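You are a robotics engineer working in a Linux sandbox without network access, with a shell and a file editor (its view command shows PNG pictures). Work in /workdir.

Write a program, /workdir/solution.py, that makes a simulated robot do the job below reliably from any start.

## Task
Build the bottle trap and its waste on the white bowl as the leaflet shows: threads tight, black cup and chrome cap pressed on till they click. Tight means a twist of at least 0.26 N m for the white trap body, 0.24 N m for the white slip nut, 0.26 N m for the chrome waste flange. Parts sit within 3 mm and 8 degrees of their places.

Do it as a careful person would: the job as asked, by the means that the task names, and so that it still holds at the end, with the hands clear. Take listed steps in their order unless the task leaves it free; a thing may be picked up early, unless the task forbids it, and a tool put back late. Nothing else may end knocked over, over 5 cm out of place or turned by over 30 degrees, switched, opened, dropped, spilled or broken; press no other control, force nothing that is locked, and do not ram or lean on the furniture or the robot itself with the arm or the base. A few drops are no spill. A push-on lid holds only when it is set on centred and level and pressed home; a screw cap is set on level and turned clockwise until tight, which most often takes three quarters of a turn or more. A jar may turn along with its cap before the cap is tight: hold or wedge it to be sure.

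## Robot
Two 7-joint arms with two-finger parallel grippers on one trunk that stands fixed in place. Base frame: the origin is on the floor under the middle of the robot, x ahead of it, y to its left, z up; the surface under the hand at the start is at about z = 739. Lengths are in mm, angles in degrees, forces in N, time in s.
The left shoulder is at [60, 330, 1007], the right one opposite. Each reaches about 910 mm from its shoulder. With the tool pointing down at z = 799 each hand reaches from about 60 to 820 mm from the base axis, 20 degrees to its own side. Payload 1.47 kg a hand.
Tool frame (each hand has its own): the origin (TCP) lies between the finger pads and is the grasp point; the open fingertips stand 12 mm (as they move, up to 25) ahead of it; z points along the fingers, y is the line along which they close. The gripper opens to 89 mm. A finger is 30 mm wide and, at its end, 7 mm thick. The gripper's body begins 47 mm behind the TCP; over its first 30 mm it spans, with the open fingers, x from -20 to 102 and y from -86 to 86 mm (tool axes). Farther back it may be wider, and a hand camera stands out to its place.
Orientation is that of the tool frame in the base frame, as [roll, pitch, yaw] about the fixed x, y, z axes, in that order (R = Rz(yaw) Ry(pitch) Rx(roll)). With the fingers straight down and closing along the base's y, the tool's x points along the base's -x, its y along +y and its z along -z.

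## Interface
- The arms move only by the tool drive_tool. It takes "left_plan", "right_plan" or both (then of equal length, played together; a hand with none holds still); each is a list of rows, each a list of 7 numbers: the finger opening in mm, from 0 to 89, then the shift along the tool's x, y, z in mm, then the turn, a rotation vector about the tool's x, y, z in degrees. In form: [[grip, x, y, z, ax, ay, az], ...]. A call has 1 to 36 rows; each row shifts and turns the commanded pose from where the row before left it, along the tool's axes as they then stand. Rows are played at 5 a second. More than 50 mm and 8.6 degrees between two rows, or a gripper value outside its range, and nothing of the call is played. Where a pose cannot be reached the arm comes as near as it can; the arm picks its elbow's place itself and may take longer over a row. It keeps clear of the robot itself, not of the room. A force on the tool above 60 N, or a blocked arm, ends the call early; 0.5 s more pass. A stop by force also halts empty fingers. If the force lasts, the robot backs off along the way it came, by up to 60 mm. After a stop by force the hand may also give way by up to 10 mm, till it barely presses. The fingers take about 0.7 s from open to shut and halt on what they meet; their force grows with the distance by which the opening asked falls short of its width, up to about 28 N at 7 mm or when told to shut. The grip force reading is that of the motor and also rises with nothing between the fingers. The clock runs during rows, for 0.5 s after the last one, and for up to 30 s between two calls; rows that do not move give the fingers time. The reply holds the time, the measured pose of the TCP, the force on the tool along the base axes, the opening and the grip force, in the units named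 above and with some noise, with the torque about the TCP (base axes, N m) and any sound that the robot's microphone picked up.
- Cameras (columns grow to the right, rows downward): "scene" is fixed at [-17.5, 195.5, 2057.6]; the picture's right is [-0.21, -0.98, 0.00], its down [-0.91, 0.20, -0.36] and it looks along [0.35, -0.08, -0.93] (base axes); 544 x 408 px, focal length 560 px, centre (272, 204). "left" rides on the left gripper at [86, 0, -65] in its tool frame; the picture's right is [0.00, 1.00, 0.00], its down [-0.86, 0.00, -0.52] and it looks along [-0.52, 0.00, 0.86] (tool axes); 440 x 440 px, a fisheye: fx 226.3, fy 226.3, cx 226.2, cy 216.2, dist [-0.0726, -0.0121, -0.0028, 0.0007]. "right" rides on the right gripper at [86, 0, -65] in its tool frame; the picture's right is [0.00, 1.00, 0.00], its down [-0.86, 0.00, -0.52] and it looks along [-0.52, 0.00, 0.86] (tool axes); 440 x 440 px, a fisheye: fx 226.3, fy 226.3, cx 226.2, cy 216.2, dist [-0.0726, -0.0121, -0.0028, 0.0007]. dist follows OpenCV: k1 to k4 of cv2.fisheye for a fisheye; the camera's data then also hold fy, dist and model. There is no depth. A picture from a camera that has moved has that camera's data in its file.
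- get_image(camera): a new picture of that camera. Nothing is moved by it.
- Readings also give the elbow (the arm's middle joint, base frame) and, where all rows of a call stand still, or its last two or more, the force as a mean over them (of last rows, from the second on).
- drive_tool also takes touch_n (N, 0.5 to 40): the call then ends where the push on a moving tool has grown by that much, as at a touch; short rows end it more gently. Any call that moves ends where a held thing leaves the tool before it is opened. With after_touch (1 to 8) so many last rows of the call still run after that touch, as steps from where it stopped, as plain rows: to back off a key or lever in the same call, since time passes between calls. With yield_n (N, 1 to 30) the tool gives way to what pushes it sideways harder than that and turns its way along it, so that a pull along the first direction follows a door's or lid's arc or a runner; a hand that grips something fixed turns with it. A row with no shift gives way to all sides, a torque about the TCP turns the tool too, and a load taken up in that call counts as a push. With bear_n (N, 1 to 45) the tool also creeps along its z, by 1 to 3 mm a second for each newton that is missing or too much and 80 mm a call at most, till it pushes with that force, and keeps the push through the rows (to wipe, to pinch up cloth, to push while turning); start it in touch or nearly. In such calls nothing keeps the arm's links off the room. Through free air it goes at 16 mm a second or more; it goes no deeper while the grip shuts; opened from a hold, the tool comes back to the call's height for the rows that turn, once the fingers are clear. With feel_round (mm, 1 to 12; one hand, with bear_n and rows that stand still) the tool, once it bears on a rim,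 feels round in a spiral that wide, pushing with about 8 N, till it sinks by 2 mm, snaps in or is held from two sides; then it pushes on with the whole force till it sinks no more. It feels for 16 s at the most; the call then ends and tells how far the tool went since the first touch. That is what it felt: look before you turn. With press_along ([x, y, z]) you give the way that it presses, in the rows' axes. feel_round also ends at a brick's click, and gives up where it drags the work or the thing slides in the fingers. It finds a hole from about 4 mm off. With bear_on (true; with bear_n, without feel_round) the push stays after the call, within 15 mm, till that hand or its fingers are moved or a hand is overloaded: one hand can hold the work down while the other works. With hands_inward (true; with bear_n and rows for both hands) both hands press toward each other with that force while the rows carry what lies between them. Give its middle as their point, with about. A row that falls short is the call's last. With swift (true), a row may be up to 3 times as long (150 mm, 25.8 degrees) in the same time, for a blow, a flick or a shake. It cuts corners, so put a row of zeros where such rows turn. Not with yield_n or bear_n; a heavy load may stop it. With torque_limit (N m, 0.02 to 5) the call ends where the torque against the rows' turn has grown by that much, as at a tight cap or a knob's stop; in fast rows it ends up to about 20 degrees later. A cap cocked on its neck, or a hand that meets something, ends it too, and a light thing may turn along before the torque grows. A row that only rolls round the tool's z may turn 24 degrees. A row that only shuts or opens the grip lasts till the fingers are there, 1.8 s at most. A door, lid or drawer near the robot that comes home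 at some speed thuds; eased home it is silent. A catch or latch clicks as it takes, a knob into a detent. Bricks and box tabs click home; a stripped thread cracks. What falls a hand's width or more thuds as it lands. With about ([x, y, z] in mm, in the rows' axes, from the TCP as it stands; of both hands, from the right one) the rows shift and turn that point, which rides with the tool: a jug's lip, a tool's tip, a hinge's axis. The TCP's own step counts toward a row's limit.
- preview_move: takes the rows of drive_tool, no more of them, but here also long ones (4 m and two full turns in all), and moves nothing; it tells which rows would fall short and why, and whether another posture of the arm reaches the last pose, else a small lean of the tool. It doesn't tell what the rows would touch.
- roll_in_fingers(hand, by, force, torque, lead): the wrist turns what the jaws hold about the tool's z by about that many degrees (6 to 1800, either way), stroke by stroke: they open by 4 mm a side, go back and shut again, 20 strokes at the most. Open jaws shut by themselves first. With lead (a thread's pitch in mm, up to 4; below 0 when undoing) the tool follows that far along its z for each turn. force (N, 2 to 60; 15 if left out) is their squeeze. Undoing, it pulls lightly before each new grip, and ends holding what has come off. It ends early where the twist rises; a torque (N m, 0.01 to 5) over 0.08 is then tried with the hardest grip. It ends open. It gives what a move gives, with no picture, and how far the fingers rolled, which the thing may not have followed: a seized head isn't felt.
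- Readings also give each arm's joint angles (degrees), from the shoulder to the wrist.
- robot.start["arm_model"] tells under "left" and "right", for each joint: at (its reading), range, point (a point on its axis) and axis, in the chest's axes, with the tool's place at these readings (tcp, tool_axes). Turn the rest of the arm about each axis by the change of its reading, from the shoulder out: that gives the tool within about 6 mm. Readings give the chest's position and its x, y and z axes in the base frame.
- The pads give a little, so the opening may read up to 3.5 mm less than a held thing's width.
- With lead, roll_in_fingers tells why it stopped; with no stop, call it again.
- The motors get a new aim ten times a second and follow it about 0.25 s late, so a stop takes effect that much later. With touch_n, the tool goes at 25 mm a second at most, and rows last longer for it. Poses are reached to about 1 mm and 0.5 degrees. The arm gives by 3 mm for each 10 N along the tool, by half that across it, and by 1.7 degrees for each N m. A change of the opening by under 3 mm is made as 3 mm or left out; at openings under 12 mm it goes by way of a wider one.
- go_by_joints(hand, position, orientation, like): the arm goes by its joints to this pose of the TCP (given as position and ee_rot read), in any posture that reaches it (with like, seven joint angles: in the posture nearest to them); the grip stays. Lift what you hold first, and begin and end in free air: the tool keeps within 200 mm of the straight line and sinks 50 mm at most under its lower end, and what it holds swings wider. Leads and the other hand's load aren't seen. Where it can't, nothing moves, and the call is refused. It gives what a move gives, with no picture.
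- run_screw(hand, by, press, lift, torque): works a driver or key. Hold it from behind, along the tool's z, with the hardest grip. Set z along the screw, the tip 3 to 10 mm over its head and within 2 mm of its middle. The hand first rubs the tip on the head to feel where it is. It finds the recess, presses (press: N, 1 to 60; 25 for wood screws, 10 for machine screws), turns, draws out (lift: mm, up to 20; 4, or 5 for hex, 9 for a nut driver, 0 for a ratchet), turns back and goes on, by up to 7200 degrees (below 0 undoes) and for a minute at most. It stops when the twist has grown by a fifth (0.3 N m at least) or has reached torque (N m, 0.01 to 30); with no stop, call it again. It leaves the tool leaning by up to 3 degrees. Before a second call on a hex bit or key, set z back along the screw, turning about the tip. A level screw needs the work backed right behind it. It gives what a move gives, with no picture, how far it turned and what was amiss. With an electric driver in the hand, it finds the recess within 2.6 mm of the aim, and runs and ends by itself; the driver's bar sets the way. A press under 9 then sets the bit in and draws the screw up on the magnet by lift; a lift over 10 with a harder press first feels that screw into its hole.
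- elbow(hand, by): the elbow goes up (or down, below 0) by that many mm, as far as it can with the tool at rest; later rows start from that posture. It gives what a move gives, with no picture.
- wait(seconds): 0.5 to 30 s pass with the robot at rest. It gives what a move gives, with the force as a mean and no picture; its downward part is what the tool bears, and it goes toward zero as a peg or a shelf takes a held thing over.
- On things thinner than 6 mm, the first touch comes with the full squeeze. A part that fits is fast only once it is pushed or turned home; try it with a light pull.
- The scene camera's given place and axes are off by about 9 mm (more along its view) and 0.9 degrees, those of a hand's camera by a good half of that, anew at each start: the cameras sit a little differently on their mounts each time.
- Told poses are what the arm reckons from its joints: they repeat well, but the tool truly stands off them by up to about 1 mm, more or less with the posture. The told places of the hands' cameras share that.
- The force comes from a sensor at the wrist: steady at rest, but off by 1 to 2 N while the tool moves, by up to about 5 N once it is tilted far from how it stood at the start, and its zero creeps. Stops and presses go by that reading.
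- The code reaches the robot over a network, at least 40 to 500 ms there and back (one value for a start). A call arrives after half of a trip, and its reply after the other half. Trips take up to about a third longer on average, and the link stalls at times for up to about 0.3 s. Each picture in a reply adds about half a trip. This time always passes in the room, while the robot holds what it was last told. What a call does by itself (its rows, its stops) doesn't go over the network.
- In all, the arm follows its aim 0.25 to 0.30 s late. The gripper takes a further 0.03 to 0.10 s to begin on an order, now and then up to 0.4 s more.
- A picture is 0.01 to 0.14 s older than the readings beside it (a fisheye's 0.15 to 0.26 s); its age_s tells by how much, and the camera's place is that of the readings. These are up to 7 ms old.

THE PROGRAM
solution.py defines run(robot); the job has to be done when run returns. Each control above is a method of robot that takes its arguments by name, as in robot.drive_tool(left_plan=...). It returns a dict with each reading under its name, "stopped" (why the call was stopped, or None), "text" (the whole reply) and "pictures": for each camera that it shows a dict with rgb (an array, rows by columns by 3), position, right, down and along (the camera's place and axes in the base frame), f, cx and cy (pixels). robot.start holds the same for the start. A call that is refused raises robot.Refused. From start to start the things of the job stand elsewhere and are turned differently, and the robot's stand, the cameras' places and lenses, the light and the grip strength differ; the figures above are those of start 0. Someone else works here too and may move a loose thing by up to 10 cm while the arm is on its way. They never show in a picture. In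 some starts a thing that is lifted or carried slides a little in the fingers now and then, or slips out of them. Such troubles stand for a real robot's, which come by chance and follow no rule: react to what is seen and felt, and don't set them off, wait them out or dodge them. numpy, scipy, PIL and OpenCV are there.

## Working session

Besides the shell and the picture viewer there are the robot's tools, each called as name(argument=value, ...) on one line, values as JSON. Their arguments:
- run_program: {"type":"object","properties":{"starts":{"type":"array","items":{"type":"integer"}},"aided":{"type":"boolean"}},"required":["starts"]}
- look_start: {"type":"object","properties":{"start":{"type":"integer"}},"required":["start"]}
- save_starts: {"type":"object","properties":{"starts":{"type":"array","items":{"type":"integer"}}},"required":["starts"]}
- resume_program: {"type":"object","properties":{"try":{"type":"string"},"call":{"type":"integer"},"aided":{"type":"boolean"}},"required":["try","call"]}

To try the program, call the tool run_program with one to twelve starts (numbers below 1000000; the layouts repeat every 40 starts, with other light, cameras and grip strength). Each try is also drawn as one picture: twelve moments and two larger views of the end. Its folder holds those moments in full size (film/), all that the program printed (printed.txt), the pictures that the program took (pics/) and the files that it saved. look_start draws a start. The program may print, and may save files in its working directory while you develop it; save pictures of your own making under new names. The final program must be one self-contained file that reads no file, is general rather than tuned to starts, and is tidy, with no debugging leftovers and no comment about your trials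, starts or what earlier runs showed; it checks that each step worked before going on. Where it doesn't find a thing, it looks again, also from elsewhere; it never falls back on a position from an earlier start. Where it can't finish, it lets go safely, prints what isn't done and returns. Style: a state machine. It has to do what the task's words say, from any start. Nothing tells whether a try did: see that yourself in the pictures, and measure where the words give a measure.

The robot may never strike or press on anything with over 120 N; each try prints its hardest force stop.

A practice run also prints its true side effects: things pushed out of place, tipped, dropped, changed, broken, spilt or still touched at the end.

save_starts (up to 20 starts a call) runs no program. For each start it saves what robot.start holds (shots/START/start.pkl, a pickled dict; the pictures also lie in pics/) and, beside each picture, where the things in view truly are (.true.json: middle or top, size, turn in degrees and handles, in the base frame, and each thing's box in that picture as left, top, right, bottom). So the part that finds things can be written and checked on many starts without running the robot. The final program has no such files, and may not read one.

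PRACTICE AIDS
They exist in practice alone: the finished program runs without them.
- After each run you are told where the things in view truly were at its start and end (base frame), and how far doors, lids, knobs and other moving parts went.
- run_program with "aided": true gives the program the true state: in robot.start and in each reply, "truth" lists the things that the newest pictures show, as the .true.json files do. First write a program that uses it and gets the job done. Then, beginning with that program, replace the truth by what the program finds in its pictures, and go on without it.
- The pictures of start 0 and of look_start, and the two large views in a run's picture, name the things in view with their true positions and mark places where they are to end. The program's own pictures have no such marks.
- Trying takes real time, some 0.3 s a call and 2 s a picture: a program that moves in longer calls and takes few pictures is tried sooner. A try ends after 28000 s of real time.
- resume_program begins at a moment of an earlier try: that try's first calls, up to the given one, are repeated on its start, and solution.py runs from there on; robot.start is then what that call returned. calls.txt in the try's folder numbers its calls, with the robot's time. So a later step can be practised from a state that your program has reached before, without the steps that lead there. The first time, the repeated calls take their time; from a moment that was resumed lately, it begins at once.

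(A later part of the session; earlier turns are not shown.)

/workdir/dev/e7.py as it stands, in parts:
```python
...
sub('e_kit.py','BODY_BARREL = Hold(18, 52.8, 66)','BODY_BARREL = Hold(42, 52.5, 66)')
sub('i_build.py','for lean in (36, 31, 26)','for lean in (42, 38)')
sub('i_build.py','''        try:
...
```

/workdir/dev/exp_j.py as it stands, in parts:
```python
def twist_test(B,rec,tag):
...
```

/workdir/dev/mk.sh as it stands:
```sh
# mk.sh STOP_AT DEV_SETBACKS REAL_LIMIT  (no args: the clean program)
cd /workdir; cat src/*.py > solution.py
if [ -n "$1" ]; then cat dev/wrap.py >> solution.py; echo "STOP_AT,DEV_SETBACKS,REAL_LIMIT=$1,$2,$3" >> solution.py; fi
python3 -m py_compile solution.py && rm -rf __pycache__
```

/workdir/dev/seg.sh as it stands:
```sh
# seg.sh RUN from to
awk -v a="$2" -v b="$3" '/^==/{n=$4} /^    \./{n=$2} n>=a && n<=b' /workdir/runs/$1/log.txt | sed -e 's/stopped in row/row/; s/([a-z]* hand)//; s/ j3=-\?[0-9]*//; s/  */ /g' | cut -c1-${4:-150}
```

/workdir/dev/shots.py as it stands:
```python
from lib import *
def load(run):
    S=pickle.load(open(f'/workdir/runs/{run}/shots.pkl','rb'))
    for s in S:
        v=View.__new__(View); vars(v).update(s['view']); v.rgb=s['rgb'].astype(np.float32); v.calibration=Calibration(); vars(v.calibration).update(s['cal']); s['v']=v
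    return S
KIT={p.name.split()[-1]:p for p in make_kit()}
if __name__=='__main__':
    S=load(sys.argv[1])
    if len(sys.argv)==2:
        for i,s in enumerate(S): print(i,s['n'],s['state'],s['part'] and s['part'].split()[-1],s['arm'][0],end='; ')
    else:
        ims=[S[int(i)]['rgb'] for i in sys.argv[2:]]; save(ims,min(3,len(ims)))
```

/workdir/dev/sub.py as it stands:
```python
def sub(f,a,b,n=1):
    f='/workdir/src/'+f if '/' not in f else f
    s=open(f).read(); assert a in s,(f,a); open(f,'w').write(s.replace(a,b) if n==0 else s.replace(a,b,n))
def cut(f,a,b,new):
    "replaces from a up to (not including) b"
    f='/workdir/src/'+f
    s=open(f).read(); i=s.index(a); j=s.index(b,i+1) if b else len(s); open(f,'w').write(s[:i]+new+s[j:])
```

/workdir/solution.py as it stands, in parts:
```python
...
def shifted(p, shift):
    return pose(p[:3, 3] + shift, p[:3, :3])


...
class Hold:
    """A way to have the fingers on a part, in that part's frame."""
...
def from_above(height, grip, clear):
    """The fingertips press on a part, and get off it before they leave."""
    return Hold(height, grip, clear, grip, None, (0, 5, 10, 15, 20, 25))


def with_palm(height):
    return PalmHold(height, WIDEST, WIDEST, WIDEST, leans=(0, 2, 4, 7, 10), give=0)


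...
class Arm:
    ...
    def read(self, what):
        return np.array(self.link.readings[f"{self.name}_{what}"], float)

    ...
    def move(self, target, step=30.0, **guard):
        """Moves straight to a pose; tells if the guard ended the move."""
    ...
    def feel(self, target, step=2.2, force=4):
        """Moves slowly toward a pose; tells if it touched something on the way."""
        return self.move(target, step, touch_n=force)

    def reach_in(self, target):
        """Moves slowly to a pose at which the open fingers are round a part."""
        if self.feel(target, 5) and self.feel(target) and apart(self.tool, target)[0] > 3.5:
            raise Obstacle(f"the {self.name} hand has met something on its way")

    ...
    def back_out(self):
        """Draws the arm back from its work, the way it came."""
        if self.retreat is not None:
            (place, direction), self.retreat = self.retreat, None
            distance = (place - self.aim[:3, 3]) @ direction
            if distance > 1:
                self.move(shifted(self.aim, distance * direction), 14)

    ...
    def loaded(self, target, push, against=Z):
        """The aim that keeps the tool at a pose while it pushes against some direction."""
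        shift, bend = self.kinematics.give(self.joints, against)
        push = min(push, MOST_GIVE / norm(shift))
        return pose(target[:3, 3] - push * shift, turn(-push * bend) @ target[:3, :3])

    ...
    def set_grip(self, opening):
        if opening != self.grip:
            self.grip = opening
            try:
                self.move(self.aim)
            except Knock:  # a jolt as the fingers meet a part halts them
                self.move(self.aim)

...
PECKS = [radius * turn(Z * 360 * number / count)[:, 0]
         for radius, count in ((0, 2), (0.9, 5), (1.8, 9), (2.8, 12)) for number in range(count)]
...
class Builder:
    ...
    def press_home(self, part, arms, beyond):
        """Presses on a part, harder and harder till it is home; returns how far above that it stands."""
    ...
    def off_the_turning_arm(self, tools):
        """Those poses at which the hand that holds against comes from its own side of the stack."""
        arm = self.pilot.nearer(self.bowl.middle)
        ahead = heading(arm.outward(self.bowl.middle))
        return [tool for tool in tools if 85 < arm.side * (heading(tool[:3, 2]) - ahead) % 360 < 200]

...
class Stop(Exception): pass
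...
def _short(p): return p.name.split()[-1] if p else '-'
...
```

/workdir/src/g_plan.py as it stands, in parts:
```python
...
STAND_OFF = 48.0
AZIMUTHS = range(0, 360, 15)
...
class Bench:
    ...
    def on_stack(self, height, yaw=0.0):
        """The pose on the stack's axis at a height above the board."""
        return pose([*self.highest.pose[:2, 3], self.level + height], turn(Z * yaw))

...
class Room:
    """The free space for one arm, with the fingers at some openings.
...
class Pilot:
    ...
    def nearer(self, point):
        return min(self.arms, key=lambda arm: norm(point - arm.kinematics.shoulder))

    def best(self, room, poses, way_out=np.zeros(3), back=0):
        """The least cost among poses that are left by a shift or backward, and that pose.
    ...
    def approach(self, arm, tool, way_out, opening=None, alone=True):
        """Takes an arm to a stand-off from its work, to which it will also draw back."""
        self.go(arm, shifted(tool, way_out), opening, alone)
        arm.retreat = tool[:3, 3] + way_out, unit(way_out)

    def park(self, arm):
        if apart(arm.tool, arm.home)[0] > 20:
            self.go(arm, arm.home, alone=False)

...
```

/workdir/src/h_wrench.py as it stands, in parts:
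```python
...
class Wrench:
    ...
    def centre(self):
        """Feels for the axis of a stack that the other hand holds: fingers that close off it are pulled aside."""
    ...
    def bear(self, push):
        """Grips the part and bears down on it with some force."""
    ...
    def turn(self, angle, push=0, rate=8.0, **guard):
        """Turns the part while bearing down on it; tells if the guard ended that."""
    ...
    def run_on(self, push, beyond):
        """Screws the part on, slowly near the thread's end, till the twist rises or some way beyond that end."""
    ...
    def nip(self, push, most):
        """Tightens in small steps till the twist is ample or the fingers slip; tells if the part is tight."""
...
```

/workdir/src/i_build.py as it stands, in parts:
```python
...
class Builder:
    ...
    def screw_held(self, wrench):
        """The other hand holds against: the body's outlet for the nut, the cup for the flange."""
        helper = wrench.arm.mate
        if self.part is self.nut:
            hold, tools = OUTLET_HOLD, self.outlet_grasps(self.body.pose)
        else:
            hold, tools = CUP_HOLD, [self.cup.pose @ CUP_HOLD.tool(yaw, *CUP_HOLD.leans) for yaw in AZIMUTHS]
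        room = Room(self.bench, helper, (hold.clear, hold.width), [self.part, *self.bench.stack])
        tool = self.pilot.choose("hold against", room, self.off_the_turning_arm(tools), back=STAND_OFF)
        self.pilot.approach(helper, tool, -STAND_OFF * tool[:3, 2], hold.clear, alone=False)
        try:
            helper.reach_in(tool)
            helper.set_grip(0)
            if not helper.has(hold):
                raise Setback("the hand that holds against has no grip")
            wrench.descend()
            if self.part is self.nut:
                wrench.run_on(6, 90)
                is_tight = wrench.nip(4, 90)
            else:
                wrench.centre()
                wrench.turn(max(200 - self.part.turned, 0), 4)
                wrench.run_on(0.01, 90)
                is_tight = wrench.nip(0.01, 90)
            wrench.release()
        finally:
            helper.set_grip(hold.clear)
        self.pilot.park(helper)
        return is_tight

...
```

resume_program(try="055_start3032", call=728, aided=true)

```text
start 3032: the program ran to its end; ended at 1269 s after 40 calls; force stops 0; side effects: tr gasket is still touched; tr flange is still touched; picture: runs/074_start3032/film.png
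truly, at the start (base frame, mm): green bowl seal middle [294.0, -8.0, 745.0], turned -98.0 degrees; grey inlet pipe middle [317.0, 97.0, 788.0], turned -137.0 degrees; blue cone washer middle [378.0, 258.0, 745.0], turned -109.0 degrees; yellow basin gasket middle [312.0, -406.0, 737.0], turned 103.0 degrees; teal hair catcher middle [303.0, -285.0, 763.0], turned -108.0 degrees; white trap body middle [526.0, 280.0, 764.0], turned -38.0 degrees; white slip nut middle [240.0, -134.0, 748.0], turned -104.0 degrees; black waste cup middle [500.0, -120.0, 764.0], turned 65.0 degrees; chrome waste flange middle [393.0, -174.0, 757.0], turned -13.0 degrees; chrome waste cap middle [412.0, -284.0, 750.0], turned 99.0 degrees; white trap bowl middle [448.0, -19.0, 769.0], turned -91.0 degrees; trap parts board middle [403.0, -19.0, 744.0], turned -91.0 degrees; trap leaflet middle [721.0, -38.0, 864.0], turned -85.0 degrees
truly, at the end (base frame, mm): green bowl seal middle [447.0, -21.0, 795.0], turned -159.0 degrees; grey inlet pipe middle [448.0, -22.0, 892.0], turned 74.0 degrees; blue cone washer middle [448.0, -22.0, 870.0], turned 102.0 degrees; yellow basin gasket middle [448.0, -21.0, 969.0], turned 133.0 degrees; teal hair catcher middle [303.0, -286.0, 763.0], turned -108.0 degrees; white trap body middle [446.0, -35.0, 827.0], turned -96.0 degrees; white slip nut middle [448.0, -21.0, 869.0], turned -12.0 degrees; black waste cup middle [448.0, -22.0, 945.0], turned 98.0 degrees; chrome waste flange middle [448.0, -22.0, 965.0], turned -53.0 degrees; chrome waste cap middle [412.0, -286.0, 750.0], turned 98.0 degrees; white trap bowl middle [448.0, -21.0, 769.0], turned -169.0 degrees; trap parts board middle [403.0, -21.0, 744.0], turned -91.0 degrees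; trap leaflet middle [721.0, -38.0, 864.0], turned -85.0 degrees
first rel 6 Fa -0 Fh 0 z -0/-0/-1/-1 y-95/80/103 clicks 0
pull 12 Fa -14 Fh 13 z -0/1/1/1 y-95/74/97 clicks 0
pull 20 Fa 2 Fh 16 z -1/-1/17/17 y-96/74/97 clicks 0
off Fa -1 Fh 0 z -1/-0/33/33 y-96/74/97 clicks 0
bare rel 0 Fa -1 Fh 0 z -1/-0/33/33 y-90/80/97 clicks 0
set on Fa 0 Fh -0 z -1/-0/17/17 y-96/74/97 clicks 0
push Fa 10 Fh -0 z -1/-0/17/17 y-96/74/97 clicks 0
push Fa 16 Fh -0 z -1/-1/15/14 y-96/74/98 clicks 0
push Fa 4 Fh 0 z -1/-0/2/1 y-96/74/98 clicks 0
push Fa 15 Fh -0 z -1/-1/-1/-1 y-96/74/98 clicks 1
end rel 6 Fa 0 Fh 0 z -0/-1/-1/-1 y-96/80/104 clicks 1
lift Fa -1 Fh 0 z -0/5/5/5 y-96/74/98 clicks 1
exp built 8 t=1269 real=267
```

```bash
cd /workdir/dev; cat > exp_l.py <<'E'
import dataclasses
def reseat(B,rec,palm):
    pipe=B.bench.kit[3]; fl=B.bench.kit[8]; P=lambda *a,**k:print(*a,file=sys.__stdout__,**k)
    a=B.pilot.nearer(B.bowl.middle); h=a.mate; B.arm=a; ph=Hold(45,31.8,56,depth=10,leans=(-84,))
    hold=Hold(42,57.6,76,depth=10)
    room=Room(B.bench,a,(hold.clear,),B.bench.stack); way=Z*60
    tool=B.pilot.choose('test',room,[B.bench.on_stack(B.cup.home)@hold.tool(az,0) for az in AZIMUTHS],way)
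    B.pilot.approach(a,tool,way,hold.clear)
    room=Room(B.bench,h,(ph.clear,ph.width),B.bench.stack)
    c,ht=B.pilot.best(room,B.off_the_turning_arm([B.bench.on_stack(pipe.home)@ph.tool(y,-84) for y in AZIMUTHS]),back=STAND_OFF)
    B.pilot.approach(h,ht,-STAND_OFF*ht[:3,2],ph.clear,alone=False); h.reach_in(ht); h.set_grip(0); t=h.aim
    z=lambda p:rec.T[p.name]['foot_top_z'][0]-B.bench.level-p.home
    def st(tag): P(tag,'%.0f'%a.read('contact_force')[2],'%.0f/%.0f/%.0f'%(z(B.body),z(pipe),z(B.cup)),'c%d;'%B.link.clicks,end=' ')
    a.reach_in(tool); a.set_grip(0); B.link.clicks=0
    for f in range(8,52,4):
        h.move(h.loaded(t,f),3); a.move(a.loaded(tool,f,-Z),3); 
        if z(B.cup)-z(pipe)>2: st('pull %d'%f); break
    else: raise Stop('no pull')
    a.move(shifted(tool,Z*26),3); h.move(t,3); h.set_grip(ph.clear)
    a.feel(shifted(tool,-Z*2)); st('on')
    for f in (14,) if palm else (14,22,26,30,34,38,44):
        a.bear(f,tool); st('push')
        if B.link.clicks: break
    a.bear(0,tool)
    if not palm:
        a.move(shifted(a.aim,Z*6),2); st('lift'); a.move(tool,2)
    a.set_grip(hold.clear); B.pilot.park(h); a.back_out()
    if palm:
        press=with_palm(59.5) if B.bench.loose else from_above(18+65,0,0)
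        P('palm %.1f'%B.press_home(dataclasses.replace(B.cup,press=press),B.pilot.arms,5),B.link.clicks)
def EXPERIMENT(B,rec):
    fl=B.bench.kit[8]; B.bench.stack.append(fl); B.is_on_stack=False; B.attempts=0
    ch=B.choose
    def choose():
        if len(B.bench.stack)==9 or twist_test(B,rec,_short(B.part)):
            for palm in (False,True):
                reseat(B,rec,palm)
                if not twist_test(B,rec,'reseat'): break
            else: raise Stop('loose')
        return ch()
    B.choose=choose
E
cp ../old/src_1500/h_wrench.py /tmp/h_old.py; sh mk.sh 12 6 1100; python3 rs.py 055_start3032:728:choose; cat exp_j.py exp_l.py >> ../solution.py; grep -n "def way_over" -A8 ../src/g_plan.py
```

```text
055_start3032 choose 1214.0
46:    def way_over(self, part, hold):
47-        """The shift that takes the fingertips from a hold on a built-in part to above the stack."""
48-        top = max(part.rest + part.shape.height, self.highest.home + self.highest.shape.height)
49-        return Z * (top + 28 - part.home - hold.height)
50-
51-    def way_aside(self, part):
52-        """The least level shift that takes a loose part out from under the stack."""
53-        overhang = cKDTree(np.vstack([built.skin for built in self.stack])[:, :2])
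54-        others = cKDTree(np.vstack([self.peg, self.leaflet, *(other.skin for other in self.placed(but=[part]))]))
```

resume_program(try="055_start3032", call=728, aided=true)

```text
start 3032: the program ran to its end; ended at 1455 s after 156 calls; force stops 0; side effects: tr bowl tipped; tr flange is still touched; picture: runs/075_start3032/film.png
truly, at the start (base frame, mm): green bowl seal middle [294.0, -8.0, 745.0], turned -98.0 degrees; grey inlet pipe middle [317.0, 97.0, 788.0], turned -137.0 degrees; blue cone washer middle [378.0, 258.0, 745.0], turned -109.0 degrees; yellow basin gasket middle [312.0, -406.0, 737.0], turned 103.0 degrees; teal hair catcher middle [303.0, -285.0, 763.0], turned -108.0 degrees; white trap body middle [526.0, 280.0, 764.0], turned -38.0 degrees; white slip nut middle [240.0, -134.0, 748.0], turned -104.0 degrees; black waste cup middle [500.0, -120.0, 764.0], turned 65.0 degrees; chrome waste flange middle [393.0, -174.0, 757.0], turned -13.0 degrees; chrome waste cap middle [412.0, -284.0, 750.0], turned 99.0 degrees; white trap bowl middle [448.0, -19.0, 769.0], turned -91.0 degrees; trap parts board middle [403.0, -19.0, 744.0], turned -91.0 degrees; trap leaflet middle [721.0, -38.0, 864.0], turned -85.0 degrees
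truly, at the end (base frame, mm): grey inlet pipe middle [219.0, 420.0, 756.0], turned 110.0 degrees; yellow basin gasket middle [167.0, 346.0, 752.0], turned -103.0 degrees; teal hair catcher middle [303.0, -286.0, 763.0], turned -108.0 degrees; white trap body middle [281.0, 427.0, 757.0], turned -69.0 degrees; white slip nut middle [237.0, 425.0, 757.0], turned -82.0 degrees; black waste cup middle [184.0, 348.0, 770.0], turned -77.0 degrees; chrome waste flange middle [170.0, 346.0, 755.0], turned 80.0 degrees; chrome waste cap middle [412.0, -286.0, 750.0], turned 98.0 degrees; trap parts board middle [403.0, -20.0, 744.0], turned -91.0 degrees; trap leaflet middle [721.0, -38.0, 864.0], turned -85.0 degrees
pull 24 3 -1/-1/17 c0; on 0 -0/-0/17 c0; push 10 -1/-0/17 c0; push -1 -1/-0/0 c0; push 16 -1/-1/-1 c1; lift -2 -1/4/4 c1; TEST reseat 771 LOOSE 6.0
pull 20 -2 -1/-1/13 c0; on 0 -0/-0/16 c0; push 10 -1/-1/17 c0; no pull built 8 t=1455 real=792
```

```bash
cd /workdir/dev; sh seg.sh 075_start3032 750 830 140 | grep -v "^ fit\|^ twist" | cut -c1-135 | head -75
```

```text
 . 750 1246s l set_grip<reseat 1 [454.7 -10.2 900.8] F [ 0.4 -0.4 -0.1] Tz -0.06 g 56.4 
 . 751 1247s r reseat<choose 13 [447.7 -22.2 998.7] F [0.7 0.4 0.4] Tz -0.01 g 57.5 row 6 : TOUCH
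 . 752 1249s r bear<reseat 3 [446.7 -22.7 997.7] F [ 0.2 -0.4 10.1] Tz 0.00 g 57.5 
 . 753 1250s r bear<reseat 2 [444.8 -24.7 982.7] F [ 1.2 0.2 -1.1] Tz -0.01 g 57.3 
 . 754 1251s r bear<reseat 5 [446.5 -22.5 978.5] F [ 0.6 1.6 15.7] Tz 0.00 g 57.3 heard: snap
 . 755 1253s r bear<reseat 4 [447.1 -22.6 978.7] F [0.8 0.9 0.3] Tz -0.01 g 57.3 
 . 756 1254s r reseat<choose 4 [447.4 -23.3 983.7] F [ 0.7 0.4 -1.5] Tz -0.01 g 57.3 
 . 757 1256s r reseat<choose 3 [447.3 -23.1 979.3] F [ 0.4 0.2 -1.2] Tz -0.01 g 57.3 
 . 758 1257s r set_grip<reseat 1 [447.3 -23. 979.1] F [0.5 0.6 0. ] Tz -0.01 g 75.6 
 . 759 1258s l back_out<go 4 [479. 31.3 906. ] F [ 0.2 -0.2 -0.1] Tz -0.03 g 56.4 
 . 760 1260s l go<park 3 [432.2 64.5 962.5] F [ 0.1 -0.3 -0.4] Tz -0.03 g 56.4 
 . 761 1262s l go<park J [ 359.9 440.1 1087.3] F [0.2 0. 0.2] Tz 0.01 g 56.4 dq1
 . 762 1264s r back_out<reseat 5 [ 447.4 -22.9 1038.6] F [ 1.3 0.5 -0.4] Tz 0.00 g 75.6 
 . 763 1266s r go<park J [ 359.5 -440.7 1087.4] F [ 0.9 0.5 -0.1] Tz -0.01 g 75.6 dq1
 . 764 1269s l go<approach J [478.3 30.8 966.1] F [ 0.8 -0.5 -0.7] Tz -0.13 g 56.4 dq1
 . 765 1271s l go<approach 4 [478.8 31. 906. ] F [ 0.3 -0.4 -0.4] Tz -0.04 g 56.4 
 . 766 1273s l reach_in<twist_test 10 [454.5 -10. 901.4] F [ 0.7 -0.4 -0.2] Tz -0.11 g 56.4 
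 . 767 1275s l set_grip<twist_test 1 [454.6 -9.8 901.2] F [ 0.6 -0.6 -0.2] Tz -0.10 g 31.2 
 . 768 1276s l twist_test<choose 1 [453.4 -9.5 901.2] F [ 0.9 -0.4 0.1] Tz -0.08 g 31.2 
 . 769 1276s l twist_test<choose 1 [454.7 -10.2 900.9] F [ 0.7 -0.3 -0.3] Tz -0.11 g 31.2 
 . 770 1278s l set_grip<twist_test 1 [454.8 -10.2 900.8] F [ 0.7 -0.2 0.1] Tz -0.10 g 56.4 
 . 771 1279s l back_out<twist_test 4 [478.3 31.7 906.6] F [ 0.4 -0.3 -0.2] Tz -0.06 g 56.4 
 . 772 1280s l go<park 2 [477.8 31.8 966.1] F [ 0.5 -0.6 -0.3] Tz -0.11 g 56.4 
 . 773 1283s l go<park J [ 360.3 440.1 1087. ] F [0.6 0.1 0.2] Tz -0.01 g 56.4 dq1
 . 774 1286s r go<approach J [ 448. -23. 1039.4] F [1. 0.4 0. ] Tz 0.00 g 75.6 dq7
 . 775 1289s l go<approach J [478.7 31.2 966.4] F [ 0.5 -0.3 -0.1] Tz -0.06 g 56.4 dq1
 . 776 1290s l go<approach 4 [478.7 31.5 906. ] F [ 0.5 -0.7 0. ] Tz -0.10 g 56.4 
 . 777 1293s l reach_in<reseat 10 [454.3 -9.9 901.3] F [ 0.7 -0.7 -0.6] Tz -0.12 g 56.4 
 . 778 1295s l set_grip<reseat 1 [454.4 -9.8 901.1] F [ 0.5 -0.5 -0.4] Tz -0.10 g 31.2 
 . 779 1299s r reach_in<reseat 13 [448. -22.1 978.9] F [ 1. 0.4 -0.1] Tz 0.00 g 75.6 
 . 780 1300s r set_grip<reseat 1 [448. -21.9 979.1] F [1.1 0.3 0.4] Tz 0.00 g 57.5 
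 . 781 1301s l reseat<choose 2 [454.3 -9.8 901. ] F [ 0.9 -0.6 4.9] Tz -0.09 g 31.2 
 . 782 1302s r reseat<choose 2 [447.8 -22.3 980.2] F [ 1.1 0.4 -9.5] Tz -0.01 g 57.5 
 . 783 1303s l reseat<choose 1 [455.5 -10.3 901.6] F [-0.3 0.6 10.5] Tz -0.04 g 31.2 
 . 784 1304s r reseat<choose 1 [448.3 -22.2 980.9] F [ 1.9 -1.1 -14.3] Tz -0.04 g 57.5 
 . 785 1305s l reseat<choose 1 [454.7 -9.8 901.7] F [-0.1 0.3 15. ] Tz -0.14 g 31.2 
 . 786 1306s r reseat<choose 1 [448.1 -21.9 981. ] F [ 0.9 0.2 -18.4] Tz 0.03 g 57.5 
 . 787 1307s l reseat<choose 1 [455. -10.5 902.1] F [ 0.9 0.1 18.2] Tz -0.13 g 31.2 
 . 788 1308s r reseat<choose 1 [450.4 -19. 995.1] F [ 1.1 -0.5 -1.9] Tz 0.01 g 57.5 heard: pop
 . 789 1310s r reseat<choose 5 [ 447.4 -22.8 1005.5] F [ 0.5 -0.1 -1.2] Tz -0.02 g 57.5 
 . 790 1311s l reseat<choose 3 [454.8 -10.3 901. ] F [ 0.8 -0.9 0.8] Tz -0.07 g 31.2 
 . 791 1312s l set_grip<reseat 1 [454.8 -10.2 901.1] F [ 0.4 -0.7 0.1] Tz -0.09 g 56.4 
 . 792 1314s r reseat<choose 13 [448. -22.3 998.4] F [0.7 0. 0.3] Tz -0.02 g 57.5 row 6 : TOUCH
 . 793 1315s r bear<reseat 3 [446.6 -23.1 996.9] F [ 0.1 -0.1 9.8] Tz 0.01 g 57.5 
 . 794 1316s r bear<reseat 2 [446.7 -22.7 997.2] F [0.6 0.2 0.9] Tz -0.01 g 57.5 
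 . 795 1318s r set_grip<reseat 1 [446.6 -22.7 996.1] F [1. 0.4 0.2] Tz -0.01 g 76.0 
 . 796 1319s l back_out<go 4 [478.8 30.9 906.3] F [ 0.5 -0.6 -0.1] Tz -0.09 g 56.4 
 . 797 1321s l go<park 3 [432.1 63.9 962.9] F [ 0.6 -0.3 -0.1] Tz -0.09 g 56.4 
 . 798 1323s l go<park J [ 359.3 440.2 1086.9] F [0.1 0.2 0.1] Tz 0.00 g 56.4 dq1
 . 799 1324s r back_out<reseat 4 [ 446.5 -22.7 1038.6] F [ 0.4 0.5 -0.1] Tz 0.01 g 76.0 
CHOOSE: there is no way to press on the black waste cup
== recover flange 799 1324s real 354
 . 800 1326s r go<approach J [ 447.5 -22.5 1038.7] F [1. 0.7 0. ] Tz -0.02 g 76.0 dq9
 . 801 1329s l go<approach J [478.9 31.2 966.6] F [ 0.5 -0.5 -0.5] Tz -0.10 g 56.4 dq1
 . 802 1330s l go<approach 4 [479.1 31.2 906.1] F [ 0.6 -0.2 -0.1] Tz -0.07 g 56.4 
 . 803 1333s l reach_in<reseat 10 [454.8 -9.8 901.2] F [ 0.4 -0.6 0. ] Tz -0.07 g 56.4 
 . 804 1334s l set_grip<reseat 1 [454.4 -10.1 901.2] F [ 0.6 -0.6 0.1] Tz -0.11 g 31.2 
 . 805 1337s r reach_in<reseat 13 [447.5 -21.9 996. ] F [-0.4 1. 1.1] Tz -0.03 g 76.0 row 12 : TOUCH
 . 806 1339s r reach_in<reseat 8 [447.5 -21.9 995.8] F [-0.4 0.8 0.9] Tz -0.01 g 76.4 row 4 : TOUCH
CHOOSE: the right hand has met something on its way
== recover flange 806 1339s real 378
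 . 807 1340s l back_out<recover 4 [476.9 30.3 905.9] F [-0.8 -3. -2.2] Tz -0.05 g 31.2 
 . 808 1342s r back_out<recover 4 [ 447.5 -23.1 1038.5] F [ 0.8 0.2 -0.4] Tz -0.01 g 76.0 
 . 809 1343s l go<park 3 [432.2 64. 962.8] F [ 0.7 -0.5 -2.4] Tz -0.13 g 31.2 
 . 810 1346s l go<park J [ 360.1 440.1 1086.8] F [ 0.6 0.3 -1.9] Tz -0.01 g 31.2 dq1
 . 811 1348s r set_grip<go 1 [ 447.5 -22.6 1039.7] F [0.8 0.3 0.1] Tz -0.01 g 0.0 
 . 812 1353s r go<look_down J [278.9 -14.6 953.4] F [0.7 0.1 0. ] Tz -0.03 g 0.0 dq6
 . 813 1354s r go<look_down 5 [335.8 -16. 896.6] F [0.9 0.8 0.5] Tz -0.05 g 0.0 
 . 816 1357s r go<look_down 3 [297.9 -59.3 952.6] F [0.5 0.6 0.1] Tz -0.03 g 0.0 
 . 817 1361s r go<look_down J [ 408. -124.2 910.3] F [1. 0.6 0.1] Tz -0.01 g 0.0 dq1
 . 818 1362s r go<look_down 2 [ 420.1 -117.7 895.7] F [ 0.8 0.3 -0.1] Tz 0.00 g 0.0 
 . 821 1366s r go<look_down J [ 428.7 -184. 890.5] F [ 0.5 0.3 -0.2] Tz -0.04 g 0.0 dq2
 . 824 1370s r go<look_down J [ 356. -157.4 896.3] F [0.6 0.4 0.1] Tz -0.03 g 0.0 dq1
 . 827 1374s r go<look_down J [ 380. -315.1 896. ] F [0.7 0.5 0.2] Tz -0.01 g 0.0 dq0
 . 830 1378s r go<look_down J [ 441.3 -308.5 890.8] F [ 0.7 0.4 -0.4] Tz -0.06 g 0.0 dq2
```

View /workdir/runs/075_start3032/film.png

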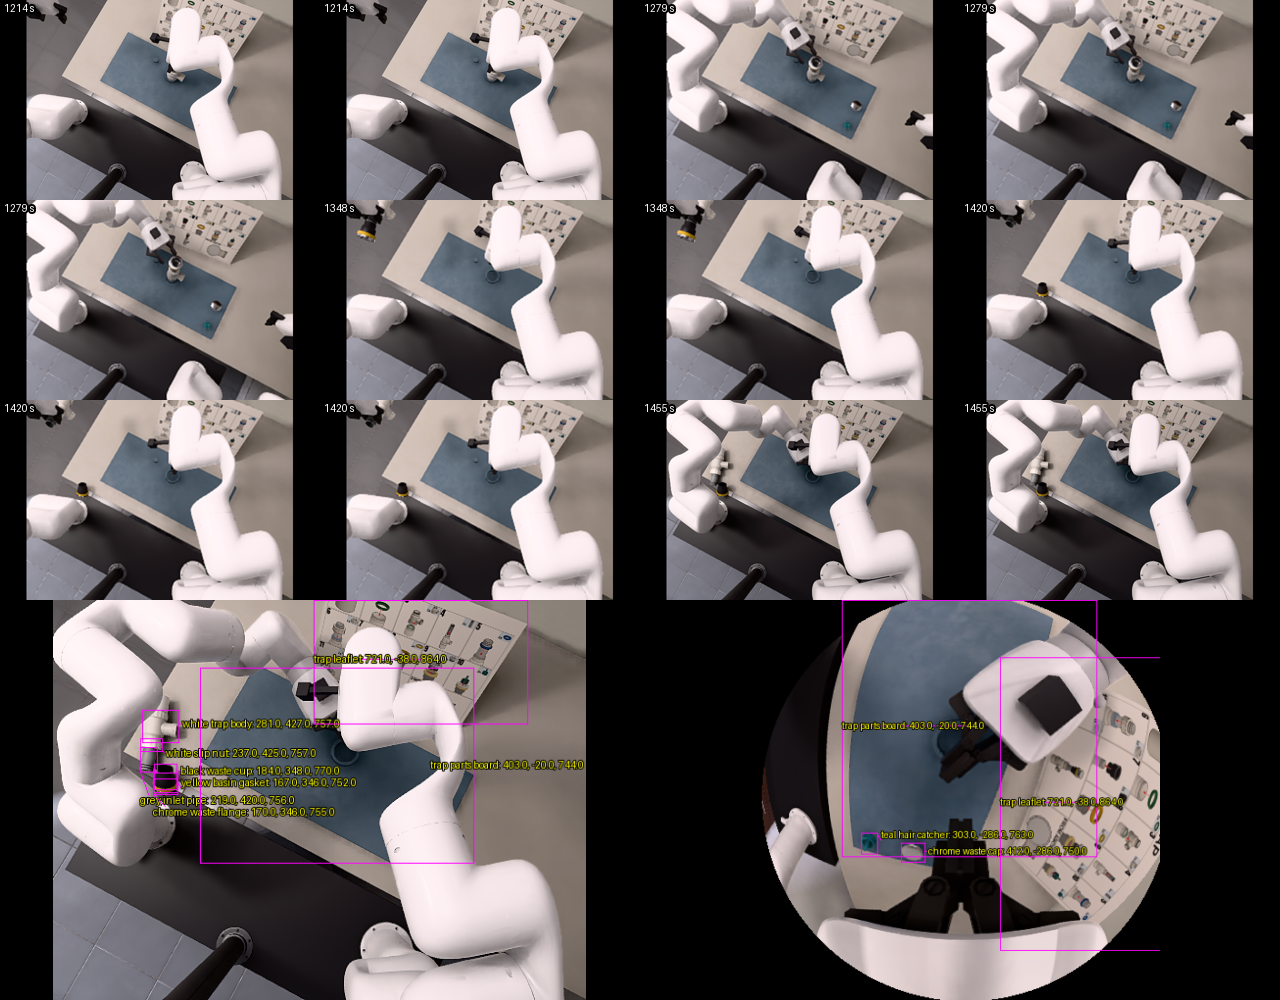

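```bash
cd /workdir/dev; python3 - <<'E'
s=open('exp_l.py').read()
s=s.replace('''        press=with_palm(59.5) if B.bench.loose else from_above(18+65,0,0)
        P('palm %.1f'%B.press_home(dataclasses.replace(B.cup,press=press),B.pilot.arms,5),B.link.clicks)
''','''        fl.press,fl.forces,fl.clicks=with_palm(32),B.cup.forces,True
        P('palm %.1f'%B.press_home(B.bench.stack[-1] if not B.bench.loose else fl,B.pilot.arms,5),B.link.clicks)
''')
s=s.replace('''    for f in (14,) if palm else (14,22,26,30,34,38,44):
        a.bear(f,tool); st('push')
        if B.link.clicks: break
''','''    for d in PECKS[2:]:
        if a.tool[2,3]<tool[2,3]+5: break
        a.move(shifted(tool,d+Z*(a.tool[2,3]-tool[2,3]+3)),3); a.feel(shifted(tool,d-Z*0)); st('peck')
''')
s=s.replace("for palm in (False,True):","for palm in (True,):").replace("if len(B.bench.stack)==9 or twist_test(B,rec,_short(B.part)):","if len(B.bench.stack)==9 or twist_test(B,rec,_short(B.part)) and not B.bench.loose:").replace("else: raise Stop('loose')","")
open('exp_l.py','w').write(s)
E
sh mk.sh 12 1 700; python3 rs.py 055_start3032:728:choose; cat exp_j.py exp_l.py >> ../solution.py
```

```text
055_start3032 choose 1214.0
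```

resume_program(try="055_start3032", call=728, aided=true)

```text
start 3032: the program ran to its end; ended at 1504 s after 196 calls; force stops 0; side effects: tr pipe is still touched; picture: runs/076_start3032/film.png
truly, at the start (base frame, mm): green bowl seal middle [294.0, -8.0, 745.0], turned -98.0 degrees; grey inlet pipe middle [317.0, 97.0, 788.0], turned -137.0 degrees; blue cone washer middle [378.0, 258.0, 745.0], turned -109.0 degrees; yellow basin gasket middle [312.0, -406.0, 737.0], turned 103.0 degrees; teal hair catcher middle [303.0, -285.0, 763.0], turned -108.0 degrees; white trap body middle [526.0, 280.0, 764.0], turned -38.0 degrees; white slip nut middle [240.0, -134.0, 748.0], turned -104.0 degrees; black waste cup middle [500.0, -120.0, 764.0], turned 65.0 degrees; chrome waste flange middle [393.0, -174.0, 757.0], turned -13.0 degrees; chrome waste cap middle [412.0, -284.0, 750.0], turned 99.0 degrees; white trap bowl middle [448.0, -19.0, 769.0], turned -91.0 degrees; trap parts board middle [403.0, -19.0, 744.0], turned -91.0 degrees; trap leaflet middle [721.0, -38.0, 864.0], turned -85.0 degrees
truly, at the end (base frame, mm): grey inlet pipe middle [449.0, -22.0, 886.0], turned 77.0 degrees; yellow basin gasket middle [449.0, -22.0, 963.0], turned 133.0 degrees; teal hair catcher middle [449.0, -22.0, 968.0], turned -44.0 degrees; white trap body middle [447.0, -35.0, 827.0], turned -96.0 degrees; white slip nut middle [449.0, -22.0, 869.0], turned -12.0 degrees; black waste cup middle [449.0, -22.0, 939.0], turned 98.0 degrees; chrome waste flange middle [449.0, -22.0, 959.0], turned -52.0 degrees; chrome waste cap middle [449.0, -22.0, 989.0], turned 99.0 degrees; white trap bowl middle [449.0, -21.0, 769.0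], turned -169.0 degrees; trap parts board middle [403.0, -21.0, 744.0], turned -91.0 degrees; trap leaflet middle [721.0, -38.0, 864.0], turned -85.0 degrees
pull 24 3 -1/-1/17 c0; on 0 -0/-0/17 c0; peck 0 -0/-0/17 c0; peck -0 -0/-0/17 c0; peck -0 -0/-0/17 c0; peck 0 -0/-0/17 c0; peck 0 -0/-0/17 c0; peck 0 -0/-0/17 c0; peck 0 -0/-0/17 c0; peck 0 -0/-0/17 c0; peck 0 -0/-0/17 c0; peck 0 -0/-0/17 c0; peck -0 -0/-0/17 c0; peck 0 -0/-0/17 c0; peck 0 -0/-0/16 c0; peck 0 -0/-0/17 c0; peck 0 -0/-0/17 c0; peck 0 -0/-0/17 c0; peck 0 -0/-0/17 c0; peck 0 -0/-0/17 c0; peck 0 -0/-0/17 c0; peck 0 -0/-0/17 c0; peck 0 -0/-0/17 c0; peck 0 -0/-0/17 c0; peck 0 -0/-0/17 c0; peck 0 -0/-0/17 c0; peck 0 -0/-0/17 c0; peck 1 -0/-0/17 c0; palm -0.7 1
TEST reseat 829 fast 0.0
TEST catcher 873 LOOSE 5.0
real time built 10 t=1504 real=700
```

```bash
cd /workdir/dev; sh seg.sh 076_start3032 810 930 140 | grep -v "^ fit\|^ twist\|look_at\|refine\|go<\|back_out" | cut -c1-125 | head -75
```

```text
 . 810 1326s r set_grip<go 1 [ 448. -22.2 1038.9] F [0.6 0.6 0.1] Tz 0.01 g 88.8 
 . 814 1331s r press_home<reseat 1 [447.3 -22.4 956.5] F [0.8 0.5 0.2] Tz 0.00 g 88.8 
 . 815 1335s r press_with<press_home 16 [447.6 -21.4 929.4] F [0.7 0.1 0.9] Tz -0.02 g 88.8 row 16 : TOUCH
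 . 816 1337s r bear<press_with 4 [447.6 -22.8 928.8] F [ 0.5 1.6 14.5] Tz 0.00 g 88.8 
 . 817 1338s r bear<press_with 2 [447.3 -22.8 927.9] F [-0.2 1. 23.7] Tz -0.01 g 88.8 heard: snap
 . 818 1339s r bear<press_home 5 [447.3 -23.2 928. ] F [0.4 0.3 1.8] Tz 0.00 g 88.8 
 pressed flange -0.7 clicks 1
 . 824 1352s l reach_in<twist_test 10 [454.2 -10.1 901.4] F [ 0.6 -0.4 -0.1] Tz -0.10 g 56.4 
 . 825 1354s l set_grip<twist_test 1 [454.1 -9.8 900.9] F [ 0.8 -0.5 -0.4] Tz -0.08 g 31.2 
 . 826 1354s l twist_test<choose 1 [453. -9.3 901. ] F [-0.1 -1.1 -0.5] Tz -0.11 g 31.2 
 . 827 1355s l twist_test<choose 1 [454.6 -10.3 900.9] F [0.7 0.1 0. ] Tz -0.05 g 31.2 
 . 828 1356s l set_grip<twist_test 1 [454.8 -10.1 900.9] F [0.8 0. 0. ] Tz -0.09 g 56.4 
== choose flange 829 1358s real 498
== locate catcher 829 1358s real 498
== grasp catcher 837 1373s real 510
 . 838 1375s l set_grip<go 1 [ 302.4 -284. 855.3] F [0.7 0.1 0.6] Tz -0.01 g 40.5 
 . 842 1379s l set_grip<grasp 1 [ 304.1 -283. 846. ] F [0.4 0.3 0.5] Tz 0.00 g 26.5 
 . 843 1382s l reach_in<grasp 10 [ 303.6 -283.9 798. ] F [0.9 0.3 0.3] Tz -0.01 g 26.5 
 . 844 1383s l set_grip<grasp 1 [ 304.5 -283.2 797.8] F [0.8 0.1 0.6] Tz -0.01 g 7.6 
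 load left lean 10 State.SET_ON
== set_on catcher 847 1386s real 523
 support 0.78 [ 0.5 0.2 -0. ] true [449.0, -22.0, 959.0] z202 yaw-55 t0 err [-1.1 -0.1 0.3] t0.0 yaw-95
 . 853 1394s l set_on<run 3 [ 446.7 -20.4 1035.1] F [0.4 0.2 0.4] Tz -0.02 g 7.6 
 . 854 1398s l lower<set_on 17 [ 447.1 -19.9 1002.6] F [0.5 0.3 1.5] Tz -0.02 g 7.6 row 17 : TOUCH
 . 855 1399s l set_grip<let_go 1 [ 447.1 -19.8 1002.5] F [0.6 0. 0.7] Tz -0.01 g 25.6 
== check catcher 856 1400s real 550
 outlet 0.73 yaw 265 true [447.0, -35.0, 827.0] z44 yaw-96 t0 bowl yaw-169 t0 body yaw-96
 . 864 1411s l set_grip<go 1 [ 448.1 -21.8 1105.6] F [0.2 0.3 0.3] Tz 0.00 g 55.6 
 . 868 1420s l reach_in<twist_test 10 [455.2 -9.8 901.4] F [ 0.7 -0.6 -0.5] Tz -0.14 g 55.6 
 . 869 1422s l set_grip<twist_test 1 [455.1 -9.7 901.1] F [ 0.7 -0.3 -0.5] Tz -0.11 g 31.6 
 . 870 1423s l twist_test<choose 1 [454.1 -9.1 901. ] F [ 0.5 -0.3 0.1] Tz -0.10 g 31.6 
 . 871 1424s l twist_test<choose 1 [455.2 -9.7 901. ] F [ 0.5 -0.4 -0.4] Tz -0.11 g 31.6 
 . 872 1425s l set_grip<twist_test 1 [455.3 -9.7 901. ] F [ 0.4 -0.5 -0.4] Tz -0.08 g 56.4 
== choose catcher 873 1426s real 586
== locate cap 873 1426s real 586
== grasp cap 882 1441s real 599
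 . 883 1443s r set_grip<go 1 [ 411.8 -284.8 842.2] F [ 0.6 0.5 -0.1] Tz -0.01 g 65.7 
 . 887 1449s r reach_in<grasp 10 [ 411.8 -286.1 770.2] F [0.5 0.8 0.1] Tz -0.01 g 65.7 
 . 888 1451s r set_grip<grasp 1 [ 412.2 -286.2 770.6] F [-0.1 0.2 2.7] Tz 0.00 g 51.9 
 load right lean 0 State.SET_ON
== set_on cap 891 1454s real 615
 support 0.57 [-0.3 0.3 -0. ] true [448.0, -22.0, 968.0] z205 yaw-45 t0 err [-0.1 0.4 0.5] t0.0 yaw0
 . 897 1461s r set_on<run 3 [ 449.4 -21.1 1023.6] F [ 0.6 0.6 -0.3] Tz 0.00 g 51.9 
 . 898 1463s r lower<set_on 7 [ 449.4 -20.8 1010.6] F [0.6 0.5 3.1] Tz -0.01 g 51.9 
 . 899 1464s r bear<push_on 2 [ 448.6 -21.4 1010. ] F [ 0.9 0.6 11.7] Tz -0.02 g 51.9 
 . 900 1466s r bear<push_on 3 [ 448.8 -21.6 1010.3] F [0.6 0.5 2.2] Tz -0.02 g 51.9 
 . 901 1467s r set_grip<let_go 1 [ 448.8 -21.3 1009.5] F [1. 0.7 0.1] Tz -0.01 g 66.4 
== press cap 902 1468s real 642
 . 903 1470s r set_grip<go 1 [ 448.9 -21.5 1046.5] F [0.8 0.6 0.1] Tz -0.01 g 0.0 
 . 906 1473s r press_home<press 1 [ 447.4 -22. 1048.8] F [ 0.8 0.4 -0.2] Tz -0.02 g 0.0 
 . 907 1476s r press_with<press_home 14 [ 448.2 -21.5 1023.9] F [0.7 0.2 0.9] Tz -0.01 g 0.0 row 14 : TOUCH
 . 908 1478s r bear<press_with 4 [ 447.3 -22.1 1023.3] F [ 1.2 0.7 14.3] Tz -0.01 g 0.0 
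 . 909 1479s r bear<press_with 2 [ 447.6 -21.9 1022.2] F [ 0.9 0.3 23.2] Tz -0.01 g 0.0 heard: snap
 . 910 1481s r bear<press_home 5 [ 447.6 -21.5 1022.6] F [0.9 0.1 2. ] Tz -0.01 g 0.0 
 pressed cap -0.2 clicks 1
== check cap 911 1482s real 672
 outlet 0.81 yaw 264 true [447.0, -35.0, 827.0] z44 yaw-96 t0 bowl yaw-169 t0 body yaw-96
 . 921 1500s l reach_in<twist_test 10 [455.7 -10. 900.7] F [ 0.8 -0.1 -0.1] Tz -0.09 g 56.4 
 . 922 1502s l set_grip<twist_test 1 [455.7 -9.8 900.6] F [ 0.5 -0.2 -0.2] Tz -0.10 g 31.6 
 . 923 1503s l twist_test<choose 1 [454. -8.6 900.8] F [ 0.9 -0.9 -0.5] Tz -0.15 g 31.6 
 . 924 1504s l twist_test<choose 1 [455.5 -9.3 900.9] F [ 0.9 -0.3 -0.2] Tz -0.14 g 31.6 
RESULT real time built 10 t=1504 real=700 
```

```bash
cd /workdir/dev; cp ../old/src_1500/h_wrench.py ../old/src_1500/f_arm.py ../src/; cat > ed.py <<'E'
from sub import *
sub('i_build.py','''            if self.part is self.nut:
                wrench.run_on(6, 90)
                is_tight = wrench.nip(4, 90)
            else:
                wrench.centre()
                wrench.turn(max(200 - self.part.turned, 0), 4)
                wrench.run_on(0.01, 90)
                is_tight = wrench.nip(0.01, 90)
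''','''            wrench.run_on(6, 90)
            is_tight = wrench.nip(4, 90)
''')
E
python3 ed.py; diff -r ../old/src_1500 ../src; sh mk.sh; awk 'length>120' ../solution.py; (timeout 170 python3 mock.py 29 2>&1 | tail -3 | cut -c1-200) & (timeout 170 python3 mock.py 36 2>&1 | tail -3 | cut -c1-200); wait; sh mk.sh; wc ../solution.py; cp -r ../src ../old/src_1820
```

```text
diff -r ../old/src_1500/e_kit.py ../src/e_kit.py
48a49
>     guided: float = 0.0     # the height below which it can only go straight down
152c153
<              234, 205.5, 205.5, 0, True, from_above(43.3, 0, 0), (8,)),
---
>              234, 205.5, 205.5, 0, True, from_above(43.3, 0, 0), (6, 10, 18, 26, 34), guided=228),
diff -r ../old/src_1500/i_build.py ../src/i_build.py
366c366
<         """Lowers the load to its rest; where it catches, pecks round that place."""
---
>         """Lowers the load to its rest. Where it catches, pecks round that place; where it binds, pushes."""
374c374,375
<             arm.feel(pose([x, y, floor + part.rest - 3], centre[:3, :3]), force=7 if misses else 4)
---
>             goal = pose([x, y, floor + part.rest - 3], centre[:3, :3])
>             arm.feel(goal, force=7 if misses else 4)
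377a379,382
>             if height < part.guided:
>                 arm.feel(goal, force=32)
>                 arm.bear(0, goal)
>                 return
559,561c564,566
<         if self.part is not self.body:
<             angle = self.outlet_past(heading(self.bench.board[:3, 0]))
<             return angle if abs(wrap(angle)) > 4 else 0
---
>         if self.part is self.nut:
>             angle = self.outlet_past(heading(self.bench.board[:3, 0]) + 1.5)  # the flange will take it along a little
>             return angle if abs(wrap(angle)) > 2 + 0.4 * self.attempts else 0
618c623
<         if part.twist and self.turn_due():
---
>         if part in (self.body, self.nut) and self.turn_due():
641c646
<         is_seated = height < part.rest + 3 and tilt_of(where) < 8
---
>         is_seated = height < max(part.rest + 3, part.guided) and tilt_of(where) < 8
29 OK cpu 49 t 973 calls 648 pics 102 seal:r0 body:l75 W38/2.3/d52 pipe:l-19 washer:l45 nut:l-9 cup:r0 gasket:r45 flange:r0 catcher:l0 cap:l0
36 OK cpu 51 t 986 calls 651 pics 102 seal:r0 body:l75 W38/1.9/d55 pipe:r10 washer:r45 nut:r20 cup:r10 gasket:r0 flange:l10 catcher:r10 cap:r10
  2212  12692 108429 ../solution.py
```

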